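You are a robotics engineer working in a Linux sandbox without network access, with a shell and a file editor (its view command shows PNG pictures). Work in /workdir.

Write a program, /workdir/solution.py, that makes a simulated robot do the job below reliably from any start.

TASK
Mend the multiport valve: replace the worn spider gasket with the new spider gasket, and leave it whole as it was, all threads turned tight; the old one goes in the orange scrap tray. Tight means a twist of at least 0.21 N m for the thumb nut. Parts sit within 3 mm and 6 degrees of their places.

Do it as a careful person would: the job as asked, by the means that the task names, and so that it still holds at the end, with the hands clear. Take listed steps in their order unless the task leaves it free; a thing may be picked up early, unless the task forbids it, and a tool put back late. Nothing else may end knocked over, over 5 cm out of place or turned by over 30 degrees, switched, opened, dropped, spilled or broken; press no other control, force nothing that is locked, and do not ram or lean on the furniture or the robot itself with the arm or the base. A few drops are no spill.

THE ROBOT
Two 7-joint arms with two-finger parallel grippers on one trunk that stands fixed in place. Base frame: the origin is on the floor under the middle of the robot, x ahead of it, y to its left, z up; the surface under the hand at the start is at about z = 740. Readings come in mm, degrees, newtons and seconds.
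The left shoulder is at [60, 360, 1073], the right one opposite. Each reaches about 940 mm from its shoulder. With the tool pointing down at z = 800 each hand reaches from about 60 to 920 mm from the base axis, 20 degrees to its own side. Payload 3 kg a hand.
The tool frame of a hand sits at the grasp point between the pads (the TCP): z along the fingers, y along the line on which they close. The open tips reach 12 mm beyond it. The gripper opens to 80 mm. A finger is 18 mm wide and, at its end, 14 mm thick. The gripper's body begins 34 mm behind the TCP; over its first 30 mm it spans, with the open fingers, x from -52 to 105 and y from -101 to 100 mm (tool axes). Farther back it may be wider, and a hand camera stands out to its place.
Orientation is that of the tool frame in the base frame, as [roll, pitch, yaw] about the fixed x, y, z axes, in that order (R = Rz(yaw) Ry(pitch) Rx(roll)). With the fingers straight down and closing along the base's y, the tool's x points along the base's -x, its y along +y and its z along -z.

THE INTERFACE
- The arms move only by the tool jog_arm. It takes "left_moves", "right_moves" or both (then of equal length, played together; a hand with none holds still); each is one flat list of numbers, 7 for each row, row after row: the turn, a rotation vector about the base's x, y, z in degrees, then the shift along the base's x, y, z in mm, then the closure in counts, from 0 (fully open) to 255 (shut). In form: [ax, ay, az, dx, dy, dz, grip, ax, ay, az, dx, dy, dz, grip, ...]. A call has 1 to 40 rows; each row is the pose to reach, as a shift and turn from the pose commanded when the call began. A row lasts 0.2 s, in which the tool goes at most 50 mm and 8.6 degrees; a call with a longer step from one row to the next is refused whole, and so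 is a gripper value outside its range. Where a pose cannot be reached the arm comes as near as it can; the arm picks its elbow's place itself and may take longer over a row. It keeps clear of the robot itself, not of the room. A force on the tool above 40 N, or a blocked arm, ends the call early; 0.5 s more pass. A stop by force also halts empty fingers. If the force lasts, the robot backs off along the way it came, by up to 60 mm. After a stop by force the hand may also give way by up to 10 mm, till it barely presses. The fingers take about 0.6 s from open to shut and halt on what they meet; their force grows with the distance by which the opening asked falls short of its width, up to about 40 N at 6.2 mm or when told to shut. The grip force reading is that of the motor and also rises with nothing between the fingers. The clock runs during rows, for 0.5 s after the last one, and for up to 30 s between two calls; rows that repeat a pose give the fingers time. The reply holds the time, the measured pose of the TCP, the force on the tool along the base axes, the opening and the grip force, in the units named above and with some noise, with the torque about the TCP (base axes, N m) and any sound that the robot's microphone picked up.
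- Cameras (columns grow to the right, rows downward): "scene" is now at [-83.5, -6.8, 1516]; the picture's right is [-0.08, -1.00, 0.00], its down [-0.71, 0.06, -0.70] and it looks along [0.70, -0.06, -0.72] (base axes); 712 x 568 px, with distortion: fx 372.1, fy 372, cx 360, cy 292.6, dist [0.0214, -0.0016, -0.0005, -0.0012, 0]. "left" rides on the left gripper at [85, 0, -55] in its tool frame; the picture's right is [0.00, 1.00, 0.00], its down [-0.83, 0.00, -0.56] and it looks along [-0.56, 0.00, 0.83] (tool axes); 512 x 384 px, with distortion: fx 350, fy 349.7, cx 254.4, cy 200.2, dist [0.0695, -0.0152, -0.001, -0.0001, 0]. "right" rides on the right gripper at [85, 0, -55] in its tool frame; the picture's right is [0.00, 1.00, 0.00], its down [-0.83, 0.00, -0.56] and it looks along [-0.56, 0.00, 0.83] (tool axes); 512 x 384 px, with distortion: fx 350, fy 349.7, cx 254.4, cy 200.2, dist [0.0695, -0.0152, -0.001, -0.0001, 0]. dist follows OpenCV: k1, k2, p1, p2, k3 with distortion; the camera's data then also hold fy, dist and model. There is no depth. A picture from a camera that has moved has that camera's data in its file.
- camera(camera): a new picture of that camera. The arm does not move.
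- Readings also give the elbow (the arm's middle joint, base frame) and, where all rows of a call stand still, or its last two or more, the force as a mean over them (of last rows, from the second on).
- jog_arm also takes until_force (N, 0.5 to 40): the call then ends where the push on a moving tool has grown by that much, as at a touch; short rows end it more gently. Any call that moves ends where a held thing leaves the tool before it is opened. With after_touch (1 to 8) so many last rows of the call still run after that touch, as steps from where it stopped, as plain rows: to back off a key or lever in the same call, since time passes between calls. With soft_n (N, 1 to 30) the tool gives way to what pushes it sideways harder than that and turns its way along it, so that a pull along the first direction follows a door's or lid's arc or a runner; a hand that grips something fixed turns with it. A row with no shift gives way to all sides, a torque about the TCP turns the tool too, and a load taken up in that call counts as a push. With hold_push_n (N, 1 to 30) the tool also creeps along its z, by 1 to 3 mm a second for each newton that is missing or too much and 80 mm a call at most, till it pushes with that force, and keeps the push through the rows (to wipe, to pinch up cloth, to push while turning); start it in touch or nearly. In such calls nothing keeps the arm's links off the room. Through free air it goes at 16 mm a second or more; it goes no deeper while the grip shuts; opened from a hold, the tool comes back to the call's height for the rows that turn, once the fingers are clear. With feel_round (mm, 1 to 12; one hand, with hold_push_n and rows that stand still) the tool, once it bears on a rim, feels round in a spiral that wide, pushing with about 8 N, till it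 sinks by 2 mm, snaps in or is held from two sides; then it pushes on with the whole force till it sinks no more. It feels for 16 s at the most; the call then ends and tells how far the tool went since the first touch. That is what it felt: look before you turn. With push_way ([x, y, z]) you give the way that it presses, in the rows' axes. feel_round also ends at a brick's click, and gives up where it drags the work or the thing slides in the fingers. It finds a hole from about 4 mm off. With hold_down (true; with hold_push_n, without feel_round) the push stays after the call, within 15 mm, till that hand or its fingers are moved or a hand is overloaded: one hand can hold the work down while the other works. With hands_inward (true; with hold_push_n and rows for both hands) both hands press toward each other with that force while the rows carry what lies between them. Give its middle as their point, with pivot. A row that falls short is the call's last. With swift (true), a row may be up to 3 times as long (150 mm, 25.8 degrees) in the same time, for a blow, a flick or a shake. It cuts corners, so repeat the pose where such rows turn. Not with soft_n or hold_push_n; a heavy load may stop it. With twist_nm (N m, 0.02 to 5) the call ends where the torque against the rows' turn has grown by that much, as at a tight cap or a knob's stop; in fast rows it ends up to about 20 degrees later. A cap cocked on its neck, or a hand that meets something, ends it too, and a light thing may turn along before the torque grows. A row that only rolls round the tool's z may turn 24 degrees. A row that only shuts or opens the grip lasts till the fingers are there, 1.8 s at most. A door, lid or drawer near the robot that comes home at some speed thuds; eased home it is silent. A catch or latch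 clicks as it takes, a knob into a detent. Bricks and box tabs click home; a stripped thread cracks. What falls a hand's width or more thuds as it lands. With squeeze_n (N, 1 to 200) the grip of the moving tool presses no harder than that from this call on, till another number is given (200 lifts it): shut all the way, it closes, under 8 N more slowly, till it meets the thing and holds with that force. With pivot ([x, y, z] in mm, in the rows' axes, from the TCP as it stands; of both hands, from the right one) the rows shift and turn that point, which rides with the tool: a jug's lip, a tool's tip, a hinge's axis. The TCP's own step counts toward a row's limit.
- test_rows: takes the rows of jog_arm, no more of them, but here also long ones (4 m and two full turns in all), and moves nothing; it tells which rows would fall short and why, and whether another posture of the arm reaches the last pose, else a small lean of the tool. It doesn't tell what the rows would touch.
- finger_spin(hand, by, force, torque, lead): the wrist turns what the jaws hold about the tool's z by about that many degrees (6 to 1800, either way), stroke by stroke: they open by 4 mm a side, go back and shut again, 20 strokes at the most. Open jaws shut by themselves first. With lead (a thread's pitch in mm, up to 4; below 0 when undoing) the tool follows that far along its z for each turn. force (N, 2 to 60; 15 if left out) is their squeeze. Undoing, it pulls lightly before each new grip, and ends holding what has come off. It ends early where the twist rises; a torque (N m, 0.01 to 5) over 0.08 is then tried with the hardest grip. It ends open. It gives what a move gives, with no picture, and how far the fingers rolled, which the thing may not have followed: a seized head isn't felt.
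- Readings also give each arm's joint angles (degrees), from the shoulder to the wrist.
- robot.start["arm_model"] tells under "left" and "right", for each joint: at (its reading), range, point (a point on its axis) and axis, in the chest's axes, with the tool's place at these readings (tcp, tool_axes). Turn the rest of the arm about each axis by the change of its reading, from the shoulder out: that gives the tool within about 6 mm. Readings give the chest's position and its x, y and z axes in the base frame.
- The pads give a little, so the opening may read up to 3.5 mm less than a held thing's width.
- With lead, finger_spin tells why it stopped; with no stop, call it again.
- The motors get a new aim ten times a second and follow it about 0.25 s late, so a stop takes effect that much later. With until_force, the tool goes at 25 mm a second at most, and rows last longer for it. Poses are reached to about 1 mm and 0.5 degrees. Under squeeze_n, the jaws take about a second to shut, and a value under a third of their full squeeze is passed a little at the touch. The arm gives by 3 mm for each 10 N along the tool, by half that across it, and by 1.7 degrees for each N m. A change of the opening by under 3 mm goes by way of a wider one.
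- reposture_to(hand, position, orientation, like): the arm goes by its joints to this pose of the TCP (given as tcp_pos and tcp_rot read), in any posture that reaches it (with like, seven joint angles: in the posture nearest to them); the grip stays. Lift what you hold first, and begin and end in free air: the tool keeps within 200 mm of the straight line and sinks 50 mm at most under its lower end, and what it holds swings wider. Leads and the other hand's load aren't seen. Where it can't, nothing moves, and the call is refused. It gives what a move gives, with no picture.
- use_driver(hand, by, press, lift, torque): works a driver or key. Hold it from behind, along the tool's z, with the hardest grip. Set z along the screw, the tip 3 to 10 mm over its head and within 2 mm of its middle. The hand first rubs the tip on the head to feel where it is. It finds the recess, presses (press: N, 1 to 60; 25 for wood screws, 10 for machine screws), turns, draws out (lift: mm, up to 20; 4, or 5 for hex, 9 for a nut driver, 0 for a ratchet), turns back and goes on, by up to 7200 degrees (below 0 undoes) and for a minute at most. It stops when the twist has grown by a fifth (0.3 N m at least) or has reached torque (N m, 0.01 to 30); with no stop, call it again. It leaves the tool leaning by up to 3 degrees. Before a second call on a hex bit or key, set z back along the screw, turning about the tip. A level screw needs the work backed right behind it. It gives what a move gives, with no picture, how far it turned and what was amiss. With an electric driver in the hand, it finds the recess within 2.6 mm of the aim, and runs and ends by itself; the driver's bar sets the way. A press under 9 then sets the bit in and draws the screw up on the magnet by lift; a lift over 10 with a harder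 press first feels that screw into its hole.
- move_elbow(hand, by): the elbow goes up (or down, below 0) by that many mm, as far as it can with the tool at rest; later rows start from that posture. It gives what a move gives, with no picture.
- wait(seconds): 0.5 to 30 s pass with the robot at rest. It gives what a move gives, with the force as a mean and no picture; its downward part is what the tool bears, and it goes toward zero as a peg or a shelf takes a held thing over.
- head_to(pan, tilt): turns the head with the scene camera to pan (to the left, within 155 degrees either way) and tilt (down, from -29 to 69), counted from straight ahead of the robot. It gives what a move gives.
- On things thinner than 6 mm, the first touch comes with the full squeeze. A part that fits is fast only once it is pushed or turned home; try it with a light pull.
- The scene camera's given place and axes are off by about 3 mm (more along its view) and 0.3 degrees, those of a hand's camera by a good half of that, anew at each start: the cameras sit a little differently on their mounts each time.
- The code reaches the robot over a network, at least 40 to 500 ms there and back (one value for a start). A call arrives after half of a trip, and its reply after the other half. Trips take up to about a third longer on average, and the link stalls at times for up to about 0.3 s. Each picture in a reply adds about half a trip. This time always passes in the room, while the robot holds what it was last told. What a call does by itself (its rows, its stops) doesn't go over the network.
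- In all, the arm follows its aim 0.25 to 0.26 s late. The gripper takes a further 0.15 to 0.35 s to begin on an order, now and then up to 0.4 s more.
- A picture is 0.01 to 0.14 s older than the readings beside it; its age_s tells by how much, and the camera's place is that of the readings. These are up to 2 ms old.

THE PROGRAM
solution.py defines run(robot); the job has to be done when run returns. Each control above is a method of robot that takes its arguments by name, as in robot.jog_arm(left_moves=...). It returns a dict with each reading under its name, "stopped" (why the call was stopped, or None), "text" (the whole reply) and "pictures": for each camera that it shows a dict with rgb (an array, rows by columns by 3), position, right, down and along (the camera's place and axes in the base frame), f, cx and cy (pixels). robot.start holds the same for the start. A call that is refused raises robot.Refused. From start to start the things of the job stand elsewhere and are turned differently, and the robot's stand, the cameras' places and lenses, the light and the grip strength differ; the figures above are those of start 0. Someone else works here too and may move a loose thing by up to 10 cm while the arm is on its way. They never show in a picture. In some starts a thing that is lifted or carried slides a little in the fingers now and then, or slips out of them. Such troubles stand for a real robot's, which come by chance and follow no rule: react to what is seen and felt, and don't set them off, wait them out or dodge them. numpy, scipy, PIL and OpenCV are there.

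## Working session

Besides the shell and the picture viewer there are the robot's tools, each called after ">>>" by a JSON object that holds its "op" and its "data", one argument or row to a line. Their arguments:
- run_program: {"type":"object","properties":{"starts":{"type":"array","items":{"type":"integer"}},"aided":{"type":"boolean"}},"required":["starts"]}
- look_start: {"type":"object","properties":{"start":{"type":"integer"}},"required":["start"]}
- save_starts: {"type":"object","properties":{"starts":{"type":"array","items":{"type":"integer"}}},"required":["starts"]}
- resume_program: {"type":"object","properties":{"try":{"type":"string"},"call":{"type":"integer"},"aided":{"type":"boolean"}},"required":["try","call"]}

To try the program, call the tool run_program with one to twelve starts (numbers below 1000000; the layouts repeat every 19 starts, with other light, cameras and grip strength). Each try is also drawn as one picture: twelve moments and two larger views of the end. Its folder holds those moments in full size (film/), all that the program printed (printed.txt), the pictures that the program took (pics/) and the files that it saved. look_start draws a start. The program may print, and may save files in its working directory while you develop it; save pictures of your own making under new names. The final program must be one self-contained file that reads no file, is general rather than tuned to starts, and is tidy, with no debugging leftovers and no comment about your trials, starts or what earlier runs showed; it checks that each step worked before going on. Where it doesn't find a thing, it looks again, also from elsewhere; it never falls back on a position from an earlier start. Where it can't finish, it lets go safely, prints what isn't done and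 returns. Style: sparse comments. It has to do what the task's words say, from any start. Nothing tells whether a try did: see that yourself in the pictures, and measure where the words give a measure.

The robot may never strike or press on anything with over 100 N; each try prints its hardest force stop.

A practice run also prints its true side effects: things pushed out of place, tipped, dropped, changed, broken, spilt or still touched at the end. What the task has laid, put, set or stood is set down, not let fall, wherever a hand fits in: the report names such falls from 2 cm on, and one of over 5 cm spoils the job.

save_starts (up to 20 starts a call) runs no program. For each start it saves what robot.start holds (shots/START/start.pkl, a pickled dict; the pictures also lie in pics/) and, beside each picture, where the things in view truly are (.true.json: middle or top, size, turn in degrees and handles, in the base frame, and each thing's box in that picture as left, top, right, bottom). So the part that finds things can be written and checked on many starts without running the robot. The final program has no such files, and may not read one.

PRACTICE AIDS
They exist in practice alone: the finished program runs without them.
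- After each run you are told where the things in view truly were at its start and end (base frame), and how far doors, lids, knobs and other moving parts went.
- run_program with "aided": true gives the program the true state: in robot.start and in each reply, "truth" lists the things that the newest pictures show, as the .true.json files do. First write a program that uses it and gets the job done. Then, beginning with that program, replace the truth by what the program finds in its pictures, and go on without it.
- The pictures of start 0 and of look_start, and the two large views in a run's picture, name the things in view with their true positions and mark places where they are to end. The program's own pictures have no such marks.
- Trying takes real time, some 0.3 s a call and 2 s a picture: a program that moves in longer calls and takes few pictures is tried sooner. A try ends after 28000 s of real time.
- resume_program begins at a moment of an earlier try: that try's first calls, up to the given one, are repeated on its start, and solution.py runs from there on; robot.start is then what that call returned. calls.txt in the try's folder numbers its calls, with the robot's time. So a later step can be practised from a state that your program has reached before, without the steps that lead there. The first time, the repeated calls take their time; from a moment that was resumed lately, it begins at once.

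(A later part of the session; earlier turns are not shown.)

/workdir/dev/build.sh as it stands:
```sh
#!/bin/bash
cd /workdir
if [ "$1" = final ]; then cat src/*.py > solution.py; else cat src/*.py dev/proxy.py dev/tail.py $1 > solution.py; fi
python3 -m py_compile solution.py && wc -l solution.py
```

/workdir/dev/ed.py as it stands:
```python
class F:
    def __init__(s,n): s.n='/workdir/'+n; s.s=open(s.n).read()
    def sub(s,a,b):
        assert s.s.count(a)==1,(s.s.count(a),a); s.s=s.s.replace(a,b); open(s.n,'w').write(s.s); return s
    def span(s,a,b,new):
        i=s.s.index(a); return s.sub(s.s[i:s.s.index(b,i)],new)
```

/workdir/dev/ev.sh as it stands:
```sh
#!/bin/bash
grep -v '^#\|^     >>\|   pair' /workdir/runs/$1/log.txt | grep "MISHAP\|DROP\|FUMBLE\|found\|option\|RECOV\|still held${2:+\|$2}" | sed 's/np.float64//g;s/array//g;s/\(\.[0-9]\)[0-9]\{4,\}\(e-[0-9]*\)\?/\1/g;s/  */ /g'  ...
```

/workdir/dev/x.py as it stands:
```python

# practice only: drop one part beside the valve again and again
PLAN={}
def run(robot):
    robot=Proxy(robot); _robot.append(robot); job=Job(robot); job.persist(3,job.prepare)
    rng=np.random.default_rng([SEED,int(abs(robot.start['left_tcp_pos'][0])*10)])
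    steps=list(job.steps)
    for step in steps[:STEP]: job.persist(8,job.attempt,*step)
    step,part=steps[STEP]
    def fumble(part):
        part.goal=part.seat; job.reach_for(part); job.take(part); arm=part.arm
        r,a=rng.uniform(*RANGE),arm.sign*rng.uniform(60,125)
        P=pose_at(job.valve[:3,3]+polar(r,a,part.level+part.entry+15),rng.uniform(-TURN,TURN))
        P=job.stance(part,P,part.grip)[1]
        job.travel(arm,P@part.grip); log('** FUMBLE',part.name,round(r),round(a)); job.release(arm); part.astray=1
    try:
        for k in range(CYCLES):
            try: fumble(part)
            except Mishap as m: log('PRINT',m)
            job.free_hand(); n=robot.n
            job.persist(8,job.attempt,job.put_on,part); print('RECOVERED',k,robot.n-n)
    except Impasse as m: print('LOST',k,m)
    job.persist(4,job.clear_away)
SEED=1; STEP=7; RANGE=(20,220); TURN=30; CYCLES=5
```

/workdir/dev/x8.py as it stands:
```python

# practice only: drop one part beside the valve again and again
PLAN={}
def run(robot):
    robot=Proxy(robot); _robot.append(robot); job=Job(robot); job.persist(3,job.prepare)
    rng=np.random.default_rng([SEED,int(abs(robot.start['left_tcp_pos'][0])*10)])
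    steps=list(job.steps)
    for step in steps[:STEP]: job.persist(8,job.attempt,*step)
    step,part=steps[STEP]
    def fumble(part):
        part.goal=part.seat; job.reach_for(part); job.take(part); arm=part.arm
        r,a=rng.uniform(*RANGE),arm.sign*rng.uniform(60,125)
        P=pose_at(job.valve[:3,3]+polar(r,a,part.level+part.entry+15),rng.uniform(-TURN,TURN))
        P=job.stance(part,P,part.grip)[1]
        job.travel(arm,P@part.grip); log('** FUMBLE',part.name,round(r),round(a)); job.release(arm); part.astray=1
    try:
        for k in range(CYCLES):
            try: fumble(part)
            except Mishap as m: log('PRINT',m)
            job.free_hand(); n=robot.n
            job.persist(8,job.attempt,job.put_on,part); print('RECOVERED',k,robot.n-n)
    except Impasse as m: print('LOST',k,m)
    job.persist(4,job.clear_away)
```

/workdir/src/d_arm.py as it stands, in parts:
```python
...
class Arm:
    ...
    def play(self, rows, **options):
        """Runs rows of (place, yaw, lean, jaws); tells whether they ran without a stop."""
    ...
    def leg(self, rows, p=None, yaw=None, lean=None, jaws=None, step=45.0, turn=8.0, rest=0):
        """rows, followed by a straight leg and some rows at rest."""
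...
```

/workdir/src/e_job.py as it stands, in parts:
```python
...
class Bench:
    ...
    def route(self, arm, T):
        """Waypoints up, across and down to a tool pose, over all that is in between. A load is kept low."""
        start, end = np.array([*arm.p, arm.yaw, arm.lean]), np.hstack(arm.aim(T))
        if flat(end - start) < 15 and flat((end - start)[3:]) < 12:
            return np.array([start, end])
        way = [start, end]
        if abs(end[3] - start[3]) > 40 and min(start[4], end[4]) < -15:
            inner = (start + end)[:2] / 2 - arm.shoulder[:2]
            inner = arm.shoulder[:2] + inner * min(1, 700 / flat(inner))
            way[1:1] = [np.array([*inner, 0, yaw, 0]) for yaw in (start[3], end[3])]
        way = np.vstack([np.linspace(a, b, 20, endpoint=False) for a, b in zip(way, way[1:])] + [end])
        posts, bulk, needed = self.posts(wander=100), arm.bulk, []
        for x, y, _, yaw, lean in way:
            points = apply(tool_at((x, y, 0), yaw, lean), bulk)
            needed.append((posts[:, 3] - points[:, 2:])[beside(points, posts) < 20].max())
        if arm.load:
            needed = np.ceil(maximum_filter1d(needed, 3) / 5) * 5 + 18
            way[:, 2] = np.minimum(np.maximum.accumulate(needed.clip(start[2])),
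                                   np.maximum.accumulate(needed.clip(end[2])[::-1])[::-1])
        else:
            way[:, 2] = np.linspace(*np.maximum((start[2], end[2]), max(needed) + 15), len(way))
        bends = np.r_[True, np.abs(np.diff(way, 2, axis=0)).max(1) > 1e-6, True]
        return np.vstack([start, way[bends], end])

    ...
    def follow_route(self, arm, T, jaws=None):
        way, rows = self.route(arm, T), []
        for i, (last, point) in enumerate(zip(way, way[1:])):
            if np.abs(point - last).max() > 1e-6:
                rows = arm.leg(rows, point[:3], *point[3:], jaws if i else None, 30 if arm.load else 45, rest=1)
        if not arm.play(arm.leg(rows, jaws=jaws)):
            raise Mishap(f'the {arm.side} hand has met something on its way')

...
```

```bash
cd /workdir && cp old/solution_033.py solution.py; for s in 703 707 708 709; do echo == $s; dev/ev.sh 040_start$s "sightings\|lies_at new"; done
```

```text
== 703
** FUMBLE new gasket 208 -98
-- sightings [ 652. -316. 762.] t17 q0.99; [ 652. -316. 762.] t17 q0.99; [ 652. -316. 762.] t17 q0.99; [ 680. -125. 819.] t12 q0.38; [ 680. -114. 802.] t7 q0.37;
-- found new gasket [ 652.46 -317.06 757.63] yaw -171.7 tilt 16.3 axis [-0.01 0.28 0.96] | est-true [-0.58 -1.07 -0.01] dyaw 1.3 true [653.0, -315.0, 761.0] yaw -29.0 tilt 16
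-- lies_at new gasket False [ 56.58 199.94 -42.77] yaw 0.0 tilt 16.3 q 0.14 | est-true [-0.58 -1.07 -0.01] dyaw 1.3 true [653.0, -315.0, 761.0] yaw -29.0 tilt 16
-- lies_at new gasket False [0. 0. 0.] yaw 0.0 tilt 16.3 q 0.14 | est-true [-0.58 -1.07 -0.01] dyaw 1.3 true [653.0, -315.0, 761.0] yaw -29.0 tilt 16
-- option right None
-- option left None
-- option right (-8, (([ 638.33, -285.97, 761.4 ]), (115.1), (-6.0)), (26,), (9.0))
-- lies_at new gasket True [-0.76 0.11 0.49] yaw -0.2 tilt 0.1 q 0.91 | est-true [-0.07 0.05 0.39] dyaw -0.3 true [679.0, -111.0, 804.0] yaw 216.0 tilt 0
PRINT RECOVERED 0 27
** FUMBLE new gasket 63 -78
-- sightings [ 693. -173. 823.] t19 q0.56; [ 694. -173. 824.] t20 q0.55; [ 680. -111. 799.] t2 q0.50; [ 678. -107. 786.] t34 q0.45; [ 699. -174. 862.] t18 q0.44;
-- sightings [ 697. -174. 835.] t3 q0.32; [ 691. -172. 813.] t9 q0.23; [ 924. -212. 818.] t38 q0.21; [930. -71. 843.] t31 q0.20; [928. -75. 818.] t37 q0.19;
-- sightings [ 656. -118. 846.] t11 q0.35; [ 655. -120. 849.] t11 q0.34; [ 679. -111. 795.] t7 q0.33; [ 677. -113. 798.] t9 q0.33; [ 660. -114. 844.] t8 q0.32;
-- sightings [704. -92. 870.] t55 q0.43; [ 683. -110. 805.] t5 q0.42; [ 682. -110. 803.] t7 q0.41; [688. -99. 827.] t9 q0.38; [702. -98. 851.] t19 q0.37;
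-- sightings [ 679. -109. 805.] t5 q0.57; [ 679. -109. 805.] t4 q0.57; [ 695. -178. 804.] t12 q0.48; [ 698. -168. 838.] t12 q0.48; [ 674. -105. 811.] t12 q0.42;
-- sightings [ 698. -164. 813.] t7 q0.38; [ 697. -166. 815.] t7 q0.34; [ 692. -186. 851.] t4 q0.31; [ 697. -165. 809.] t58 q0.30; [ 637. -137. 789.] t28 q0.21;
-- sightings [ 695. -175. 835.] t1 q0.46; [ 695. -174. 833.] t1 q0.46; [ 695. -174. 833.] t1 q0.45; [ 830. -461. 751.] t1 q0.40; [ 830. -461. 751.] t2 q0.40;
-- sightings [698. 287. 749.] t1 q0.98; [698. 287. 749.] t1 q0.89; [698. 287. 749.] t1 q0.89; [698. 287. 749.] t1 q0.89; [717. 229. 750.] t1 q0.29;
-- sightings [696. 288. 748.] t0 q0.92; [697. 288. 748.] t0 q0.92; [697. 288. 748.] t0 q0.92; [696. 292. 789.] t27 q0.32; [648. 324. 752.] t6 q0.26;
-- sightings [ 830. -461. 750.] t1 q0.40; [ 830. -461. 750.] t1 q0.40; [ 830. -461. 751.] t1 q0.40; [ 830. -457. 782.] t17 q0.26; [ 772. -670. 822.] t10 q0.20;
-- sightings [ 695. -174. 834.] t1 q0.67; [ 695. -174. 833.] t1 q0.67; [ 695. -176. 837.] t7 q0.50; [ 693. -168. 816.] t8 q0.48; [ 696. -174. 829.] t16 q0.38;
-- found new gasket [ 694.63 -173.54 828.8 ] yaw -160.7 tilt 0.3 axis [ 0. -0. 1.] | est-true [-0.35 -0.56 1.3 ] dyaw 0.3 true [695.0, -173.0, 831.0] yaw 199.0 tilt 0
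-- lies_at new gasket False [ 6.5 63.92 28.4 ] yaw 0.0 tilt 0.3 q 0.29 | est-true [-0.35 -0.56 1.3 ] dyaw 0.3 true [695.0, -173.0, 831.0] yaw 199.0 tilt 0
-- lies_at new gasket False [ 0. 0. 88.4] yaw 0.0 tilt 0.3 q 0.29 | est-true [-0.35 -0.56 1.3 ] dyaw 0.3 true [695.0, -173.0, 831.0] yaw 199.0 tilt 0
-- option right None
-- option left None
-- option right (2, (([ 712.92, -147.3 , 841.35]), (55.2), (0.0)), (26,), (7.0))
-- lies_at new gasket True [ 0.41 -0.5 0.52] yaw -0.0 tilt 0.2 q 0.88 | est-true [ 0.11 -1.56 0.42] dyaw -0.1 true [680.0, -110.0, 804.0] yaw 144.0 tilt 0
PRINT RECOVERED 1 87
** FUMBLE new gasket 164 -62
-- sightings [ 782. -271. 749.] t5 q0.96; [ 782. -271. 749.] t5 q0.96; [ 782. -271. 749.] t5 q0.96; [ 680. -111. 797.] t3 q0.52; [ 680. -110. 796.] t4 q0.51;
-- found new gasket [ 781.46 -270.46 745.13] yaw -127.8 tilt 4.0 axis [ 0.03 -0.06 1. ] | est-true [-0.45 -0.69 0.62] dyaw 0.2 true [782.0, -270.0, 748.0] yaw 160.0 tilt 4
-- lies_at new gasket False [ 63.64 178.09 -55.27] yaw 0.0 tilt 4.0 q 0.16 | est-true [-0.45 -0.69 0.62] dyaw 0.2 true [782.0, -270.0, 748.0] yaw 160.0 tilt 4
-- lies_at new gasket True [-0. 0. 0.] yaw 0.0 tilt 4.0 q 0.16 | est-true [-0.45 -0.69 0.62] dyaw 0.2 true [782.0, -270.0, 748.0] yaw 160.0 tilt 4
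-- option right None
-- option left None
-- option right (3, (([ 812.19, -261.52, 757.63]), (16.2), (7.0)), (26,), (7.0))
-- lies_at new gasket True [-0.16 -0.47 0.76] yaw 0.1 tilt 0.0 q 0.88 | est-true [ 0.53 -1.52 0.66] dyaw 0.0 true [679.0, -110.0, 804.0] yaw 144.0 tilt 0
PRINT RECOVERED 2 28
** FUMBLE new gasket 40 -92
-- sightings [ 674. -152. 837.] t25 q0.66; [ 674. -152. 837.] t25 q0.66; [ 670. -151. 802.] t11 q0.50; [ 680. -112. 799.] t13 q0.48; [ 679. -109. 795.] t30 q0.46;
-- found new gasket [ 673.93 -152.64 834.56] yaw -161.3 tilt 24.7 axis [0.05 0.42 0.91] | est-true [ 0.1 -1.19 1.74] dyaw 4.7 true [674.0, -150.0, 836.0] yaw 122.0 tilt 25
-- lies_at new gasket False [18.79 37.55 34.15] yaw -0.0 tilt 24.7 q 0.27 | est-true [ 0.1 -1.19 1.74] dyaw 4.7 true [674.0, -150.0, 836.0] yaw 122.0 tilt 25
-- lies_at new gasket False [-0. 0. 94.15] yaw -0.0 tilt 24.7 q 0.27 | est-true [ 0.1 -1.19 1.74] dyaw 4.7 true [674.0, -150.0, 836.0] yaw 122.0 tilt 25
-- option right None
-- option left None
-- option right (-4, (([ 674.13, -176.55, 859.23]), (88.1), (-15.6)), (26,), (9.0))
-- sightings [ 680. -111. 804.] t1 q1.00; [ 680. -111. 804.] t0 q0.99; [ 683. -110. 863.] t4 q0.54; [ 684. -110. 863.] t10 q0.52; [ 684. -113. 854.] t23 q0.41;
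-- found new gasket [ 680.09 -111.14 800.71] yaw -0.1 tilt 0.1 axis [0. 0. 1.] | est-true [-0.9 -1.14 0.21] dyaw -0.1 true [681.0, -110.0, 804.0] yaw 72.0 tilt 0
-- lies_at new gasket True [ 0.4 -0.09 0.3 ] yaw -0.0 tilt 0.1 q 0.26 | est-true [-0.9 -1.14 0.21] dyaw -0.1 true [681.0, -110.0, 804.0] yaw 72.0 tilt 0
PRINT RECOVERED 3 30
** FUMBLE new gasket 91 -121
-- sightings [ 680. -110. 796.] t5 q0.48; [ 680. -111. 797.] t1 q0.47; [ 667. -126. 861.] t40 q0.44; [ 677. -118. 814.] t11 q0.42; [ 668. -121. 840.] t13 q0.39;
-- sightings [ 680. -110. 798.] t3 q0.51; [ 703. -121. 853.] t12 q0.39; [ 688. -120. 821.] t9 q0.38; [ 688. -119. 821.] t8 q0.37; [ 681. -111. 791.] t16 q0.37;
-- sightings [ 620. -176. 768.] t16 q0.22; [ 317. -144. 818.] t2 q0.20; [ 318. -144. 819.] t1 q0.19; [ 645. -187. 767.] t42 q0.18; [ 560. -205. 797.] t21 q0.17;
-- sightings [ 680. -111. 802.] t5 q0.60; [ 679. -112. 798.] t4 q0.51; [ 688. -106. 817.] t12 q0.47; [ 690. -101. 818.] t20 q0.42; [692. -98. 850.] t16 q0.34;
-- sightings [ 653. -101. 861.] t57 q0.54; [ 678. -111. 800.] t5 q0.51; [ 679. -111. 799.] t5 q0.51; [ 679. -111. 799.] t5 q0.50; [ 659. -108. 843.] t16 q0.38;
-- sightings [ 634. -211. 779.] t68 q0.52; [ 636. -203. 780.] t20 q0.41; [ 636. -202. 779.] t19 q0.39; [ 385. -242. 800.] t56 q0.15; [ 627. -254. 779.] t9 q0.14;
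-- sightings [ 830. -461. 751.] t2 q0.39; [ 830. -461. 751.] t2 q0.39; [ 821. -443. 777.] t44 q0.28; [ 687. -134. 839.] t8 q0.28; [ 692. -159. 789.] t43 q0.25;
-- sightings [698. 287. 749.] t1 q0.99; [698. 287. 748.] t1 q0.90; [698. 287. 749.] t1 q0.90; [698. 287. 749.] t1 q0.89; [719. 346. 745.] t6 q0.28;
-- sightings [698. 287. 748.] t0 q0.90; [698. 287. 749.] t1 q0.90; [698. 287. 749.] t1 q0.90; [692. 296. 779.] t17 q0.46; [718. 229. 751.] t12 q0.30;
-- sightings [698. 287. 749.] t1 q0.99; [698. 288. 749.] t1 q0.89; [698. 288. 748.] t1 q0.89; [698. 288. 749.] t1 q0.89; [717. 229. 748.] t4 q0.29;
-- sightings [696. 288. 748.] t0 q0.89; [696. 288. 748.] t0 q0.88; [696. 288. 748.] t0 q0.88; [697. 288. 749.] t0 q0.77; [646. 324. 750.] t7 q0.26;
-- sightings [698. 287. 749.] t1 q0.98; [698. 287. 749.] t1 q0.90; [698. 287. 749.] t1 q0.90; [698. 287. 749.] t1 q0.89; [692. 296. 782.] t21 q0.28;
-- sightings [698. 287. 749.] t1 q0.91; [698. 287. 749.] t1 q0.91; [698. 287. 749.] t1 q0.91; [692. 296. 780.] t18 q0.46; [719. 229. 743.] t2 q0.30;
!! MISHAP in find the new gasket is not found
PRINT LOST 4 the new gasket is not found
== 707
!! MISHAP in take the thumb nut 2 has slipped out
-- sightings [ 726. -186. 851.] t1 q0.98; [ 726. -185. 853.] t1 q0.97; [ 726. -184. 855.] t1 q0.97; [ 726. -185. 853.] t1 q0.97; [727. -34. 852.] t10 q0.95;
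-- found thumb nut 2 [727.01 -35.08 844.78] yaw -75.0 tilt 1.7 axis [-0.02 0.02 1. ] | est-true [-0.37 0.27 1.77] dyaw -1.0 true [727.0, -35.0, 860.0] yaw 226.0 tilt 0
** FUMBLE new gasket 201 -114
-- sightings [ 688. -293. 767.] t22 q0.95; [ 688. -293. 766.] t22 q0.95; [ 688. -293. 767.] t22 q0.95; [ 779. -113. 801.] t4 q0.52; [ 780. -112. 800.] t3 q0.52;
-- found new gasket [ 686.68 -293.09 763.12] yaw -153.3 tilt 21.4 axis [ 0.36 -0.02 0.93] | est-true [-1.04 -1.14 1.38] dyaw -2.3 true [689.0, -292.0, 765.0] yaw -7.0 tilt 21
-- lies_at new gasket False [165.28 120.76 -37.17] yaw 0.0 tilt 21.4 q 0.33 | est-true [-1.04 -1.14 1.38] dyaw -2.3 true [689.0, -292.0, 765.0] yaw -7.0 tilt 21
-- lies_at new gasket False [0. 0. 0.] yaw 0.0 tilt 21.4 q 0.33 | est-true [-1.04 -1.14 1.38] dyaw -2.3 true [689.0, -292.0, 765.0] yaw -7.0 tilt 21
-- option right None
-- option left None
-- option right (-5, (([ 664.99, -308.63, 784.77]), (26.7), (-9.7)), (26,), (9.0))
-- sightings [ 780. -111. 804.] t0 q0.93; [ 780. -111. 804.] t0 q0.93; [ 784. -109. 863.] t7 q0.53; [ 777. -106. 839.] t20 q0.46; [ 786. -105. 829.] t21 q0.44;
-- found new gasket [ 780.3 -110.66 800.86] yaw 0.1 tilt 0.2 axis [ 0. -0. 1.] | est-true [-0.69 -0.66 0.36] dyaw 0.1 true [781.0, -110.0, 804.0] yaw 0.0 tilt 0
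-- lies_at new gasket True [0.31 0.24 0.56] yaw 0.1 tilt 0.2 q 0.31 | est-true [-0.69 -0.66 0.36] dyaw 0.1 true [781.0, -110.0, 804.0] yaw 0.0 tilt 0
PRINT RECOVERED 0 31
** FUMBLE new gasket 94 -67
-- sightings [ 780. -111. 798.] t3 q0.53; [ 779. -109. 791.] t9 q0.53; [ 785. -118. 806.] t29 q0.51; [ 791. -126. 863.] t35 q0.46; [ 784. -122. 829.] t8 q0.39;
-- sightings [ 824. -216. 787.] t47 q0.42; [1063. -136. 847.] t28 q0.21; [1021. -165. 789.] t18 q0.20; [ 814. -204. 746.] t14 q0.20; [1001. -32. 832.] t26 q0.20;
-- sightings [ 780. -110. 797.] t3 q0.48; [ 766. -121. 825.] t15 q0.44; [ 765. -121. 826.] t15 q0.44; [ 759. -123. 863.] t2 q0.32; [ 779. -117. 800.] t24 q0.28;
-- sightings [ 780. -111. 800.] t3 q0.47; [ 780. -111. 800.] t3 q0.44; [ 791. -101. 828.] t13 q0.38; [796. -99. 840.] t12 q0.34; [ 783. -126. 801.] t22 q0.33;
-- sightings [ 780. -110. 806.] t3 q0.60; [ 780. -110. 806.] t3 q0.60; [ 773. -104. 824.] t14 q0.45; [ 774. -102. 820.] t16 q0.44; [ 775. -101. 817.] t19 q0.42;
-- sightings [ 825. -215. 788.] t47 q0.62; [ 826. -205. 750.] t37 q0.41; [ 796. -164. 794.] t7 q0.31; [ 797. -152. 771.] t13 q0.29; [ 829. -194. 769.] t26 q0.26;
-- sightings [ 825. -216. 789.] t47 q0.61; [ 820. -209. 767.] t10 q0.47; [ 819. -209. 764.] t11 q0.46; [ 815. -207. 794.] t39 q0.25; [ 836. -228. 822.] t7 q0.24;
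-- sightings [801. 292. 748.] t0 q0.92; [801. 292. 748.] t0 q0.92; [801. 292. 748.] t1 q0.92; [804. 293. 795.] t25 q0.34; [819. 232. 741.] t7 q0.28;
-- sightings [801. 293. 748.] t0 q0.99; [801. 293. 748.] t0 q0.99; [801. 293. 748.] t0 q0.94; [801. 293. 748.] t0 q0.94; [801. 293. 748.] t0 q0.93;
-- sightings [801. 293. 748.] t0 q0.93; [801. 293. 749.] t1 q0.93; [801. 293. 749.] t1 q0.93; [801. 293. 749.] t1 q0.72; [806. 304. 760.] t10 q0.31;
-- sightings [801. 293. 749.] t2 q0.93; [801. 293. 749.] t2 q0.93; [801. 293. 749.] t2 q0.93; [801. 293. 748.] t1 q0.79; [820. 234. 746.] t7 q0.27;
-- sightings [801. 292. 748.] t0 q0.93; [801. 292. 748.] t0 q0.93; [801. 292. 748.] t1 q0.93; [805. 292. 784.] t26 q0.39; [819. 233. 745.] t6 q0.29;
-- sightings [801. 293. 748.] t1 q0.98; [801. 293. 748.] t1 q0.98; [801. 293. 749.] t2 q0.92; [801. 293. 748.] t2 q0.91; [801. 293. 749.] t2 q0.91;
!! MISHAP in find the new gasket is not found
PRINT LOST 1 the new gasket is not found
== 708
!! MISHAP in set_down the thumb nut 1 has not come down where it should
-- option left (13, (([738.17, 248.69, 764.65]), (-180.0), (-29.8)), (), False)
-- option left (15, (([799.04, 247.59, 764.65]), (-135.0), (-29.8)), (), False)
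-- option left (8, (([769.04, 297.59, 764.65]), (-135.0), (-29.8)), (), False)
-- sightings [769. 297. 758.] t4 q1.00; [769. 297. 761.] t3 q1.00; [770. 296. 779.] t5 q0.86; [763. 291. 750.] t44 q0.79; [771. 302. 751.] t39 q0.77;
-- found thumb nut 1 [769.38 296. 739.36] yaw -150.0 tilt 1.0 axis [-0.02 0. 1. ] | est-true [ 0.1 -0.96 -0.64] dyaw -0.0 true [769.0, 297.0, 757.0] yaw 180.0 tilt 0
** FUMBLE new gasket 111 -114
-- sightings [781. 40. 805.] t1 q0.52; [782. 41. 798.] t4 q0.51; [778. 34. 813.] t12 q0.43; [780. 32. 810.] t18 q0.40; [775. 20. 838.] t24 q0.37;
-- sightings [782. 41. 798.] t4 q0.48; [782. 41. 798.] t3 q0.46; [791. 30. 829.] t7 q0.41; [804. 27. 866.] t2 q0.39; [800. 32. 855.] t4 q0.37;
-- sightings [757. -64. 770.] t51 q0.35; [750. -51. 759.] t26 q0.25; [754. -46. 745.] t12 q0.23; [ 735. -109. 769.] t26 q0.20; [706. -44. 798.] t31 q0.20;
-- sightings [782. 41. 800.] t7 q0.58; [783. 43. 797.] t29 q0.43; [789. 51. 819.] t20 q0.40; [791. 54. 854.] t18 q0.40; [789. 52. 819.] t22 q0.38;
-- sightings [781. 42. 800.] t3 q0.52; [777. 43. 803.] t8 q0.48; [778. 42. 804.] t5 q0.45; [765. 50. 866.] t2 q0.37; [764. 47. 852.] t17 q0.35;
-- sightings [738. -64. 795.] t58 q0.47; [750. -54. 771.] t7 q0.37; [748. -55. 771.] t9 q0.36; [744. -48. 794.] t13 q0.17; [ 773. -111. 771.] t21 q0.17;
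-- sightings [733. -56. 766.] t48 q0.29; [751. -70. 801.] t4 q0.23; [788. -61. 826.] t5 q0.20; [834. -44. 872.] t35 q0.19; [758. -13. 797.] t15 q0.18;
-- sightings [795. 440. 749.] t0 q0.92; [795. 440. 749.] t0 q0.92; [795. 440. 749.] t0 q0.92; [796. 444. 784.] t23 q0.29; [744. 402. 747.] t14 q0.29;
-- sightings [795. 440. 749.] t1 q0.94; [795. 440. 749.] t1 q0.94; [795. 440. 749.] t1 q0.93; [795. 440. 746.] t3 q0.73; [711. 618. 753.] t2 q0.39;
-- sightings [795. 440. 749.] t1 q0.95; [795. 440. 749.] t1 q0.94; [795. 440. 749.] t1 q0.94; [795. 441. 747.] t2 q0.78; [711. 618. 753.] t2 q0.38;
-- sightings [795. 441. 749.] t0 q0.98; [795. 441. 749.] t0 q0.98; [795. 441. 749.] t0 q0.98; [795. 441. 749.] t1 q0.93; [795. 441. 749.] t1 q0.93;
-- sightings [795. 441. 748.] t1 q0.94; [795. 441. 749.] t1 q0.94; [795. 441. 749.] t1 q0.93; [802. 451. 770.] t18 q0.31; [800. 442. 783.] t16 q0.30;
-- sightings [795. 440. 749.] t1 q0.95; [795. 440. 749.] t1 q0.95; [795. 440. 750.] t1 q0.94; [795. 440. 745.] t4 q0.71; [711. 618. 753.] t2 q0.37;
!! MISHAP in find the new gasket is not found
PRINT LOST 0 the new gasket is not found
== 709
** FUMBLE new gasket 126 -65
-- sightings [732. -88. 778.] t36 q0.74; [732. -88. 778.] t36 q0.74; [732. -88. 778.] t36 q0.74; [680. 39. 795.] t4 q0.52; [680. 39. 797.] t3 q0.50;
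-- found new gasket [730.51 -86.97 776.93] yaw 158.5 tilt 36.5 axis [ 0.55 -0.22 0.8 ] | est-true [-1.55 -1.74 1.75] dyaw 5.5 true [734.0, -86.0, 778.0] yaw 9.0 tilt 36
-- lies_at new gasket False [-93.66 99.11 -23.37] yaw -0.0 tilt 36.5 q 0.22 | est-true [-1.55 -1.74 1.75] dyaw 5.5 true [734.0, -86.0, 778.0] yaw 9.0 tilt 36
-- lies_at new gasket False [0. 0. 0.] yaw -0.0 tilt 36.5 q 0.22 | est-true [-1.55 -1.74 1.75] dyaw 5.5 true [734.0, -86.0, 778.0] yaw 9.0 tilt 36
-- option right None
-- option left None
-- option right (-12, (([713.47, -80.33, 806.01]), (-21.4), (-0.4)), (26,), (36.0))
-- option right (11, (([ 623.23, -425.26, 765.76]), (-30.0), (27.9)), (), False)
-- sightings [ 651. -441. 744.] t1 q1.00; [ 651. -441. 744.] t1 q1.00; [ 651. -441. 744.] t1 q1.00; [ 712. -435. 744.] t4 q0.21; [ 664. -382. 743.] t6 q0.21;
-- found new gasket [ 650.69 -440.99 740.15] yaw 149.8 tilt 0.4 axis [-0.01 -0. 1. ] | est-true [-0.33 0.01 -0.35] dyaw -0.2 true [651.0, -441.0, 744.0] yaw 6.0 tilt 0
-- lies_at new gasket False [-216.61 429.9 -60.15] yaw -0.0 tilt 0.4 q 1.0 | est-true [-0.33 0.01 -0.35] dyaw -0.2 true [651.0, -441.0, 744.0] yaw 6.0 tilt 0
-- lies_at new gasket True [ 0. -0. -0.15] yaw -0.0 tilt 0.4 q 1.0 | est-true [-0.33 0.01 -0.35] dyaw -0.2 true [651.0, -441.0, 744.0] yaw 6.0 tilt 0
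-- sightings [679. 38. 803.] t0 q0.79; [680. 40. 806.] t12 q0.54; [684. 40. 864.] t6 q0.50; [628. 228. 794.] t0 q0.38; [628. 228. 794.] t0 q0.38;
-- found new gasket [679.08 38.18 801.14] yaw -0.0 tilt 1.3 axis [ 0.01 -0.02 1. ] | est-true [-0.89 -1.89 0.64] dyaw -0.0 true [680.0, 40.0, 804.0] yaw 72.0 tilt 0
-- lies_at new gasket True [-0.51 -1.35 0.85] yaw 0.0 tilt 1.3 q 0.29 | est-true [-0.89 -1.89 0.64] dyaw -0.0 true [680.0, 40.0, 804.0] yaw 72.0 tilt 0
PRINT RECOVERED 0 43
!! MISHAP in reach_for the right hand has met something on its way
-- sightings [679. 38. 803.] t1 q0.78; [680. 39. 803.] t11 q0.56; [684. 41. 864.] t6 q0.48; [628. 229. 794.] t0 q0.36; [682. 46. 882.] t25 q0.29;
-- found new gasket [678.72 38.75 801.2 ] yaw -143.9 tilt 0.6 axis [ 0. -0.01 1. ] | est-true [-1.26 -1.28 0.7 ] dyaw 0.1 true [680.0, 40.0, 804.0] yaw 72.0 tilt 0
-- lies_at new gasket True [1.16 0.12 0.9 ] yaw -0.0 tilt 0.6 q 0.14 | est-true [-1.26 -1.28 0.7 ] dyaw 0.1 true [680.0, 40.0, 804.0] yaw 72.0 tilt 0
-- sightings [679. 38. 803.] t0 q0.81; [680. 39. 803.] t7 q0.56; [684. 40. 863.] t7 q0.49; [629. 229. 794.] t0 q0.38; [628. 229. 794.] t2 q0.27;
-- found new gasket [679.03 39.09 800.62] yaw 0.2 tilt 0.4 axis [ 0. -0.01 1. ] | est-true [-0.96 -0.93 0.12] dyaw 0.2 true [680.0, 40.0, 804.0] yaw 72.0 tilt 0
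-- lies_at new gasket True [-0.56 -0.43 0.32] yaw 0.3 tilt 0.4 q 0.29 | est-true [-0.96 -0.93 0.12] dyaw 0.2 true [680.0, 40.0, 804.0] yaw 72.0 tilt 0
PRINT RECOVERED 1 33
!! MISHAP in reach_for the right hand has met something on its way
-- sightings [679. 38. 803.] t0 q0.80; [680. 39. 804.] t10 q0.55; [684. 40. 864.] t8 q0.50; [628. 228. 794.] t0 q0.38; [632. 224. 811.] t7 q0.27;
-- found new gasket [678.89 38.34 801.22] yaw -143.9 tilt 0.9 axis [ 0.01 -0.01 1. ] | est-true [-1.08 -1.7 0.72] dyaw 0.1 true [680.0, 40.0, 804.0] yaw 72.0 tilt 0
-- lies_at new gasket True [1.26 0.55 0.92] yaw -0.0 tilt 0.9 q 0.17 | est-true [-1.08 -1.7 0.72] dyaw 0.1 true [680.0, 40.0, 804.0] yaw 72.0 tilt 0
-- sightings [679. 38. 803.] t1 q0.80; [679. 38. 803.] t1 q0.80; [684. 40. 864.] t6 q0.49; [628. 229. 794.] t0 q0.37; [628. 229. 794.] t2 q0.28;
-- found new gasket [678.66 38.85 800.91] yaw -0.0 tilt 0.7 axis [ 0. -0.01 1. ] | est-true [-0.33 -2.19 0.41] dyaw -0.0 true [679.0, 41.0, 804.0] yaw 72.0 tilt 0
-- lies_at new gasket True [-0.93 -0.67 0.62] yaw -0.0 tilt 0.7 q 0.27 | est-true [-0.33 -2.19 0.41] dyaw -0.0 true [679.0, 41.0, 804.0] yaw 72.0 tilt 0
PRINT RECOVERED 2 34
!! MISHAP in reach_for the right hand has met something on its way
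-- sightings [679. 38. 803.] t1 q0.81; [680. 39. 803.] t11 q0.52; [684. 40. 863.] t7 q0.49; [628. 228. 794.] t0 q0.37; [626. 230. 781.] t7 q0.31;
-- found new gasket [678.47 38.71 801.18] yaw -144.1 tilt 0.9 axis [ 0.01 -0.01 1. ] | est-true [-0.5 -2.34 0.68] dyaw -0.1 true [679.0, 41.0, 804.0] yaw 72.0 tilt 0
-- lies_at new gasket True [1.39 0.01 0.88] yaw -0.0 tilt 0.9 q 0.19 | est-true [-0.5 -2.34 0.68] dyaw -0.1 true [679.0, 41.0, 804.0] yaw 72.0 tilt 0
-- sightings [680. 38. 803.] t0 q0.78; [681. 39. 804.] t13 q0.57; [684. 40. 864.] t7 q0.49; [629. 228. 794.] t0 q0.37; [628. 229. 794.] t2 q0.28;
-- found new gasket [680.21 38.25 799.37] yaw 0.5 tilt 1.0 axis [-0.02 -0. 1. ] | est-true [ 0.14 -1.75 -1.13] dyaw 0.5 true [680.0, 40.0, 804.0] yaw 72.0 tilt 0
-- lies_at new gasket True [ 0.62 -1.28 -0.93] yaw 0.5 tilt 1.0 q 0.27 | est-true [ 0.14 -1.75 -1.13] dyaw 0.5 true [680.0, 40.0, 804.0] yaw 72.0 tilt 0
PRINT RECOVERED 3 35
** FUMBLE new gasket 69 -88
-- sightings [714. -83. 779.] t36 q0.66; [680. 38. 794.] t11 q0.59; [680. 38. 795.] t10 q0.58; [679. 28. 826.] t13 q0.42; [683. 27. 821.] t15 q0.40;
-- sightings [714. -83. 780.] t36 q0.54; [712. -73. 769.] t8 q0.30; [714. -77. 793.] t10 q0.29; [702. -80. 738.] t6 q0.28; [708. -81. 775.] t17 q0.27;
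-- sightings [663. 31. 828.] t12 q0.32; [667. 39. 814.] t13 q0.31; [658. 29. 849.] t7 q0.30; [660. 29. 840.] t9 q0.30; [642. 8. 784.] t48 q0.25;
-- sightings [678. 36. 794.] t3 q0.52; [679. 36. 794.] t3 q0.51; [682. 37. 798.] t14 q0.43; [690. 50. 831.] t9 q0.39; [700. 50. 852.] t17 q0.37;
-- sightings [679. 39. 802.] t4 q0.56; [680. 38. 801.] t4 q0.56; [679. 39. 802.] t5 q0.56; [620. 236. 794.] t0 q0.44; [620. 236. 794.] t0 q0.43;
-- sightings [716. -81. 777.] t36 q0.64; [716. -81. 776.] t36 q0.63; [717. -81. 775.] t36 q0.63; [719. -86. 792.] t57 q0.36; [723. -81. 765.] t48 q0.33;
-- found new gasket [713.44 -79.88 775.56] yaw -35.1 tilt 36.3 axis [ 0.42 -0.42 0.81] | est-true [-0.09 -0.34 -0.62] dyaw -7.1 true [715.0, -81.0, 779.0] yaw 116.0 tilt 36
-- lies_at new gasket False [ 96.3 -78.3 -24.74] yaw 0.0 tilt 36.3 q 0.24 | est-true [-0.09 -0.34 -0.62] dyaw -7.1 true [715.0, -81.0, 779.0] yaw 116.0 tilt 36
-- lies_at new gasket False [0. 0. 0.] yaw 0.0 tilt 36.3 q 0.24 | est-true [-0.09 -0.34 -0.62] dyaw -7.1 true [715.0, -81.0, 779.0] yaw 116.0 tilt 36
-- option right None
-- option left None
-- option right None
-- option left None
-- option right (39, (([743., -64., 802.]), (45.0), (7.0)), (([ -0., -45., 0.]),), False)
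-- sightings [712. -86. 779.] t36 q0.67; [712. -86. 779.] t37 q0.67; [680. 38. 798.] t2 q0.53; [680. 39. 797.] t3 q0.52; [682. 32. 809.] t3 q0.43;
-- sightings [712. -86. 780.] t36 q0.43; [706. -80. 754.] t6 q0.25; [710. -78. 761.] t3 q0.24; [714. -90. 800.] t18 q0.24; [762. -52. 772.] t20 q0.19;
-- sightings [678. 37. 801.] t8 q0.28; [677. 36. 803.] t8 q0.28; [660. 26. 844.] t9 q0.28; [659. 24. 851.] t7 q0.28; [ 705. -142. 737.] t20 q0.24;
-- sightings [679. 38. 796.] t1 q0.59; [679. 38. 796.] t1 q0.58; [679. 38. 797.] t2 q0.58; [704. 45. 863.] t50 q0.41; [706. 43. 856.] t20 q0.39;
-- sightings [679. 39. 804.] t7 q0.62; [679. 39. 803.] t6 q0.61; [679. 39. 803.] t5 q0.60; [679. 41. 803.] t19 q0.47; [624. 231. 793.] t0 q0.44;
-- sightings [714. -84. 775.] t36 q0.71; [714. -84. 777.] t37 q0.70; [714. -84. 777.] t37 q0.70; [714. -84. 777.] t37 q0.70; [ 745. -127. 771.] t46 q0.26;
-- found new gasket [712.08 -82.92 775.46] yaw -40.6 tilt 36.5 axis [ 0.38 -0.46 0.8 ] | est-true [ 0.4 -0.54 -0.73] dyaw -6.6 true [713.0, -84.0, 779.0] yaw 110.0 tilt 37
-- lies_at new gasket False [104.42 -71.75 -24.84] yaw 0.0 tilt 36.5 q 0.28 | est-true [ 0.4 -0.54 -0.73] dyaw -6.6 true [713.0, -84.0, 779.0] yaw 110.0 tilt 37
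-- lies_at new gasket False [-0. 0. 0.] yaw 0.0 tilt 36.5 q 0.28 | est-true [ 0.4 -0.54 -0.73] dyaw -6.6 true [713.0, -84.0, 779.0] yaw 110.0 tilt 37
-- option right None
-- option left None
-- option right None
-- option left None
-- option right (38, (([743., -70., 802.]), (0.0), (7.0)), (([ -0., -45., 0.]),), False)
-- sightings [711. -88. 779.] t36 q0.69; [712. -88. 779.] t37 q0.69; [680. 39. 795.] t4 q0.50; [682. 32. 808.] t3 q0.42; [682. 32. 809.] t3 q0.42;
-- sightings [710. -88. 777.] t36 q0.45; [711. -88. 779.] t36 q0.45; [705. -83. 760.] t17 q0.33; [ 757. -118. 754.] t38 q0.20; [763. -55. 773.] t19 q0.20;
-- sightings [714. -86. 776.] t36 q0.55; [660. 25. 850.] t7 q0.28; [661. 27. 843.] t8 q0.28; [661. 28. 840.] t9 q0.27; [674. 34. 810.] t9 q0.24;
-- found new gasket [710.7 -84.34 776.38] yaw -43.3 tilt 36.8 axis [ 0.36 -0.48 0.8 ] | est-true [-0.03 -0.01 0.18] dyaw -6.3 true [712.0, -86.0, 779.0] yaw 107.0 tilt 37
-- lies_at new gasket False [107.59 -68.81 -23.92] yaw -0.0 tilt 36.8 q 0.3 | est-true [-0.03 -0.01 0.18] dyaw -6.3 true [712.0, -86.0, 779.0] yaw 107.0 tilt 37
-- lies_at new gasket False [0. 0. 0.] yaw -0.0 tilt 36.8 q 0.3 | est-true [-0.03 -0.01 0.18] dyaw -6.3 true [712.0, -86.0, 779.0] yaw 107.0 tilt 37
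-- option right None
-- option left None
-- option right None
-- option left None
-- option right (38, (([712., -64., 822.]), (15.0), (7.0)), (([ -0., -45., 0.]),), False)
-- sightings [ 712. -101. 779.] t36 q0.75; [ 712. -101. 779.] t37 q0.75; [690. 17. 862.] t44 q0.45; [682. 35. 801.] t7 q0.43; [682. 33. 807.] t3 q0.43;
-- sightings [ 710. -101. 778.] t36 q0.52; [ 711. -101. 779.] t36 q0.52; [ 711. -101. 779.] t36 q0.52; [ 708. -102. 771.] t36 q0.37; [753. -67. 748.] t7 q0.21;
-- sightings [ 728. -106. 747.] t31 q0.37; [678. 36. 797.] t13 q0.27; [660. -82. 822.] t17 q0.26; [660. 26. 848.] t8 q0.26; [679. 37. 795.] t12 q0.25;
-- sightings [679. 38. 795.] t2 q0.57; [679. 38. 795.] t2 q0.56; [696. 40. 832.] t9 q0.39; [700. 42. 843.] t13 q0.37; [697. 44. 815.] t43 q0.36;
-- sightings [ 713. -103. 777.] t36 q0.77; [679. 39. 802.] t5 q0.58; [680. 39. 802.] t4 q0.58; [623. 231. 794.] t0 q0.43; [623. 231. 794.] t0 q0.42;
-- found new gasket [709.56 -99.03 778.97] yaw -44.6 tilt 37.6 axis [ 0.37 -0.49 0.79] | est-true [-1.16 -1.74 2.75] dyaw -6.6 true [712.0, -99.0, 779.0] yaw 106.0 tilt 37
-- lies_at new gasket False [118.64 -77.6 -21.33] yaw 0.0 tilt 37.6 q 0.3 | est-true [-1.16 -1.74 2.75] dyaw -6.6 true [712.0, -99.0, 779.0] yaw 106.0 tilt 37
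-- lies_at new gasket False [ 0. -0. 0.] yaw 0.0 tilt 37.6 q 0.3 | est-true [-1.16 -1.74 2.75] dyaw -6.6 true [712.0, -99.0, 779.0] yaw 106.0 tilt 37
-- option right None
-- option left None
-- option right (-33, (([711.34, -78.56, 806.51]), (-73.6), (10.5)), (26,), (45.0))
-- option right (4, (([ 623.87, -425.63, 770.44]), (-30.0), (34.0)), (), False)
-- sightings [ 651. -442. 744.] t2 q0.99; [ 651. -442. 744.] t2 q0.99; [ 651. -442. 744.] t2 q0.99; [ 663. -383. 750.] t6 q0.22; [ 664. -382. 744.] t5 q0.22;
-- found new gasket [ 651.26 -441.87 740.34] yaw 6.1 tilt 0.2 axis [-0. -0. 1.] | est-true [ 1.25 -0.88 -0.16] dyaw 0.1 true [650.0, -441.0, 744.0] yaw 150.0 tilt 0
-- lies_at new gasket False [ -78.98 -475.72 -59.96] yaw 0.0 tilt 0.2 q 0.99 | est-true [ 1.25 -0.88 -0.16] dyaw 0.1 true [650.0, -441.0, 744.0] yaw 150.0 tilt 0
-- lies_at new gasket True [0. 0. 0.04] yaw 0.0 tilt 0.2 q 0.99 | est-true [ 1.25 -0.88 -0.16] dyaw 0.1 true [650.0, -441.0, 744.0] yaw 150.0 tilt 0
-- sightings [680. 38. 803.] t0 q0.87; [680. 38. 803.] t1 q0.87; [684. 40. 864.] t8 q0.48; [685. 42. 867.] t11 q0.38; [628. 228. 794.] t0 q0.37;
-- found new gasket [680.68 38.8 800.31] yaw 0.3 tilt 0.9 axis [-0.01 -0.01 1. ] | est-true [ 0.64 -0.23 -0.19] dyaw 0.3 true [680.0, 39.0, 804.0] yaw 216.0 tilt 0
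-- lies_at new gasket True [ 1.1 -0.73 0.01] yaw 0.4 tilt 0.9 q 0.28 | est-true [ 0.64 -0.23 -0.19] dyaw 0.3 true [680.0, 39.0, 804.0] yaw 216.0 tilt 0
PRINT RECOVERED 4 220
```

```bash
cd /workdir && grep -n -B8 -A4 "MISHAP in reach_for" runs/040_start709/log.txt | head -32 | cut -c1-260; echo; grep -n -B12 -A22 "MISHAP in set_down" runs/040_start708/log.txt | cut -c1-240
```

```text
312-   pair [679.11  38.11 804.64] tilt 1 q 0.55
313-   pair [679.09  38.13 804.67] tilt 1 q 0.55
314-   pair [683.88  39.67 862.57] tilt 11 q 0.12
315--- found new gasket [679.08  38.18 801.14] yaw -0.0 tilt 1.3 axis [ 0.01 -0.02  1.  ]  | est-true [-0.89 -1.89  0.64] dyaw -0.0 true [680.0, 40.0, 804.0] yaw 72.0 tilt 0
316--- lies_at new gasket True [-0.51 -1.35  0.85] yaw 0.0 tilt 1.3 q 0.29  | est-true [-0.89 -1.89  0.64] dyaw -0.0 true [680.0, 40.0, 804.0] yaw 72.0 tilt 0
317-PRINT RECOVERED 0 43
318-#196 578.9 jog right_m=5 p[653.1 20.2 840.2] r[-180.0 -0.4 -144.8] F[-1.0 -1.6 2.6] Mz0.11 w79.9 g0.1 J[15 46 22] j7 9.0
319-     >> stopped in row 4 (right hand): the force on the tool passed its limit at 40 N (the readings are from after the stop); the commanded pose is now the measured one
320:!! MISHAP in reach_for the right hand has met something on its way
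321-PRINT the right hand has met something on its way
322-== free_hand
323-#197 581.5 jog right_m=2 p[653.1 20.5 840.4] r[179.8 -0.1 -144.7] F[-0.2 1.0 -0.1] Mz-0.01 w79.9 g0.1 J[14 46 22] j7 8.9
324-#198 582.8 jog right_m=3 p[652.9 20.5 870.3] r[179.8 -0.1 -144.7] F[-0.4 0.9 0.1] Mz-0.02 w79.9 g0.0 J[14 43 23] j7 8.3
325-== CHECKPOINT 0 call 198
326-== put_on new gasket
327-#199 583.9 jog right_m=3 p[652.7 21.7 840.2] r[-180.0 -0.8 -144.4] F[0.4 -0.8 1.6] Mz-0.03 w79.9 g0.0 J[15 47 22] j7 8.5
328-     >> stopped in row 2 (right hand): the force on the tool passed its limit at 40 N (the readings are from after the stop); the commanded pose is now the measured one
329:!! MISHAP in reach_for the right hand has met something on its way
330-PRINT Trouble: the right hand has met something on its way.
331-== free_hand
332-#200 586.0 jog right_m=2 p[652.4 21.9 840.2] r[180.0 -0.6 -144.1] F[0.3 0.7 1.2] Mz-0.02 w79.7 g0.1 J[15 46 22] j7 8.2
333-#201 587.3 jog right_m=3 p[652.4 22.3 870.1] r[179.9 -0.6 -144.0] F[0.2 0.3 -0.2] Mz0.05 w79.7 g0.0 J[14 44 23] j7 7.6
--
385-   pair [679.05  39.09 804.1 ] tilt 0 q 0.58
386-   pair [679.04  39.07 804.12] tilt 0 q 0.59
387-   pair [683.95  40.24 862.72] tilt 8 q 0.08
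388--- found new gasket [679.03  39.09 800.62] yaw 0.2 tilt 0.4 axis [ 0.   -0.01  1.  ]  | est-true [-0.96 -0.93  0.12] dyaw 0.2 true [680.0, 40.0, 804.0] yaw 72.0 tilt 0
389--- lies_at new gasket True [-0.56 -0.43  0.32] yaw 0.3 tilt 0.4 q 0.29  | est-true [-0.96 -0.93  0.12] dyaw 0.2 true [680.0, 40.0, 804.0] yaw 72.0 tilt 0
390-PRINT RECOVERED 1 33
391-#232 662.8 jog right_m=5 p[652.7 20.9 840.2] r[-180.0 -0.4 -144.2] F[-2.2 -1.3 4.9] Mz-0.03 w79.8 g0.0 J[14 47 23] j7 8.8
392-     >> stopped in row 4 (right hand): the force on the tool passed its limit at 40 N (the readings are from after the stop); the commanded pose is now the measured one
393:!! MISHAP in reach_for the right hand has met something on its way

102-#82 274.2 jog left_mo=11,swift=True p[873.1 39.7 868.5] r[179.8 -30.2 3.7] F[-1.0 2.8 -0.3] Mz0.02 w28.6 g40.6 J[12 71 25] j7 -131.0
103-#83 278.1 jog left_mo=11,swift=True p[872.6 39.4 868.2] r[-179.9 -29.9 3.4] F[-5.1 2.2 -0.5] Mz0.01 w28.5 g40.7 J[12 71 22] j7 -131.8
104-#84 282.1 jog left_mo=11,swift=True p[873.0 39.8 869.0] r[179.8 -30.3 3.8] F[2.2 2.5 0.0] Mz-0.02 w28.1 g40.6 J[12 71 24] j7 -130.8
105-#85 285.1 jog left_mo=6,swift=True p[872.7 38.9 869.6] r[-180.0 -30.0 -30.0] F[0.8 -0.5 1.9] Mz0.02 w28.4 g40.8 J[1 73 39] j7 -173.8
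106-#86 287.0 jog left_mo=4,until_f=10 p[872.5 40.2 875.4] r[-180.0 -29.9 -30.0] F[-0.1 -0.3 0.1] Mz0.01 w29.3 g0.4 J[1 72 39] j7 -173.7
107-#87 288.7 jog left_mo=3,until_f=15 p[873.2 38.9 889.3] r[180.0 -30.0 -30.0] F[0.3 0.3 0.1] Mz0.03 w28.1 g41.1 J[1 71 39] j7 -173.8
108-== set_down
109-#88 295.2 jog left_mo=27 p[681.7 -113.7 787.9] r[179.8 -30.0 -0.1] F[0.5 -0.4 0.0] Mz-0.01 w28.1 g41.0 J[25 58 18] j7 -96.9
110-#89 295.2 cam camera=left
111--- regard thumb nut 1 slide [ 1.36 -0.5   1.18] [-0.    0.12 -0.  ] q [0.6  0.54 0.62 0.65 0.54 0.5  0.58 0.64]  | est-true [1.49 0.78 6.55] dyaw -14.2 true [682.0, -114.0, 774.0] yaw 134.0 tilt 0
112-#90 298.5 jog left_mo=13,until_f=3.5 p[679.3 -112.2 771.4] r[179.9 -30.0 -0.2] F[-0.1 -0.5 -0.6] Mz0.02 w28.1 g40.7 J[26 60 17] j7 -95.7
113-     >> stopped in row 8 (left hand): the force on the tool changed by as much as was asked; the commanded pose now lies on the row's line, as far along as the tool got
114:!! MISHAP in set_down the thumb nut 1 has not come down where it should
115-PRINT Trouble: the thumb nut 1 has not come down where it should.
116-== free_hand
117-== lay
118-#91 test_rows every row is in reach
119--- option left (13, (array([738.17, 248.69, 764.65]), np.float64(-180.0), np.float64(-29.879436220220125)), (), False)
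120-#92 308.8 jog left_mo=33 p[737.8 247.9 787.3] r[-179.8 -29.9 0.0] F[0.0 0.4 0.1] Mz-0.01 w28.0 g40.3 J[-1 45 4] j7 -108.2
121-#93 311.6 jog left_mo=20,until_f=3.5 p[738.4 250.0 775.5] r[-179.8 -29.9 0.0] F[0.2 -0.5 0.2] Mz0.01 w28.0 g41.9 J[0 47 3] j7 -106.3
122-     >> stopped in row 9 (left hand): the force on the tool changed by as much as was asked; the commanded pose now lies on the row's line, as far along as the tool got
123-#94 test_rows every row is in reach
124--- option left (15, (array([799.04, 247.59, 764.65]), np.float64(-135.0), np.float64(-29.879436220220125)), (), False)
125-#95 321.8 jog left_mo=33 p[800.2 245.9 790.2] r[-180.0 -30.0 45.0] F[0.1 -0.6 -0.7] Mz0.02 w28.0 g41.1 J[8 53 4] j7 -84.0
126-#96 324.6 jog left_mo=20,until_f=3.5 p[798.3 246.7 775.6] r[-180.0 -30.0 45.0] F[-0.5 0.1 0.0] Mz0.04 w28.0 g41.1 J[9 54 3] j7 -83.0
127-     >> stopped in row 9 (left hand): the force on the tool changed by as much as was asked; the commanded pose now lies on the row's line, as far along as the tool got
128-#97 test_rows every row is in reach
129--- option left (8, (array([769.04, 297.59, 764.65]), np.float64(-135.0), np.float64(-29.879436220220125)), (), False)
130-#98 330.1 jog left_mo=9 p[771.3 297.3 789.5] r[-180.0 -29.6 45.0] F[-0.1 -0.2 -0.9] Mz0.02 w28.0 g40.9 J[5 47 1] j7 -82.3
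131-#99 332.8 jog left_mo=20,until_f=3.5 p[769.1 297.3 775.7] r[-180.0 -29.6 45.0] F[-0.2 0.2 1.3] Mz0.02 w28.0 g41.0 J[6 48 1] j7 -81.0
132-     >> stopped in row 8 (left hand): the force on the tool changed by as much as was asked; the commanded pose now lies on the row's line, as far along as the tool got
133-#100 334.5 jog left_mo=2 p[769.1 297.3 775.6] r[-180.0 -29.6 45.0] F[-0.1 0.7 -0.2] Mz-0.04 w40.0 g0.1 J[6 48 1] j7 -81.0
134-#101 336.4 jog left_mo=4 p[769.1 298.4 807.7] r[-180.0 -29.6 45.0] F[-0.1 -0.3 -0.5] Mz-0.01 w40.0 g0.1 J[5 44 2] j7 -83.5
135-== rescue thumb nut 1
136-== find thumb nut 1
```

```bash
cd /workdir && python3 - <<'E'
import sys; sys.path.insert(0,'dev')
from ed import F
f=F('src/e_job.py')
f.sub("""            return np.array([start, end])
""","""            return np.array([start, [*start[:2], max(start[2], end[2]), *start[3:]], end])
""")
f.sub("""                rows = arm.leg(rows, point[:3], *point[3:], jaws if i else None, 30 if arm.load else 45, rest=1)
        if not arm.play(arm.leg(rows, jaws=jaws)):""","""                rows = arm.leg(rows, point[:3], *point[3:], step=30 if arm.load else 45, rest=1)
            if i == 0 and jaws not in (None, arm.jaws):
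                rows = arm.leg(rows or arm.leg([]), jaws=jaws)
        if not arm.play(arm.leg(rows)):""")
F('dev/x8.py').sub("    steps=list(job.steps)\n","    steps=list(job.steps); STEP=int(rng.choice(STEPS))\n")
E
cp dev/x8.py dev/x.py && echo "SEED=2; STEPS=(4,5); RANGE=(30,170); TURN=20; CYCLES=4" >> dev/x.py && dev/build.sh dev/x.py
```

```text
1755 solution.py
```

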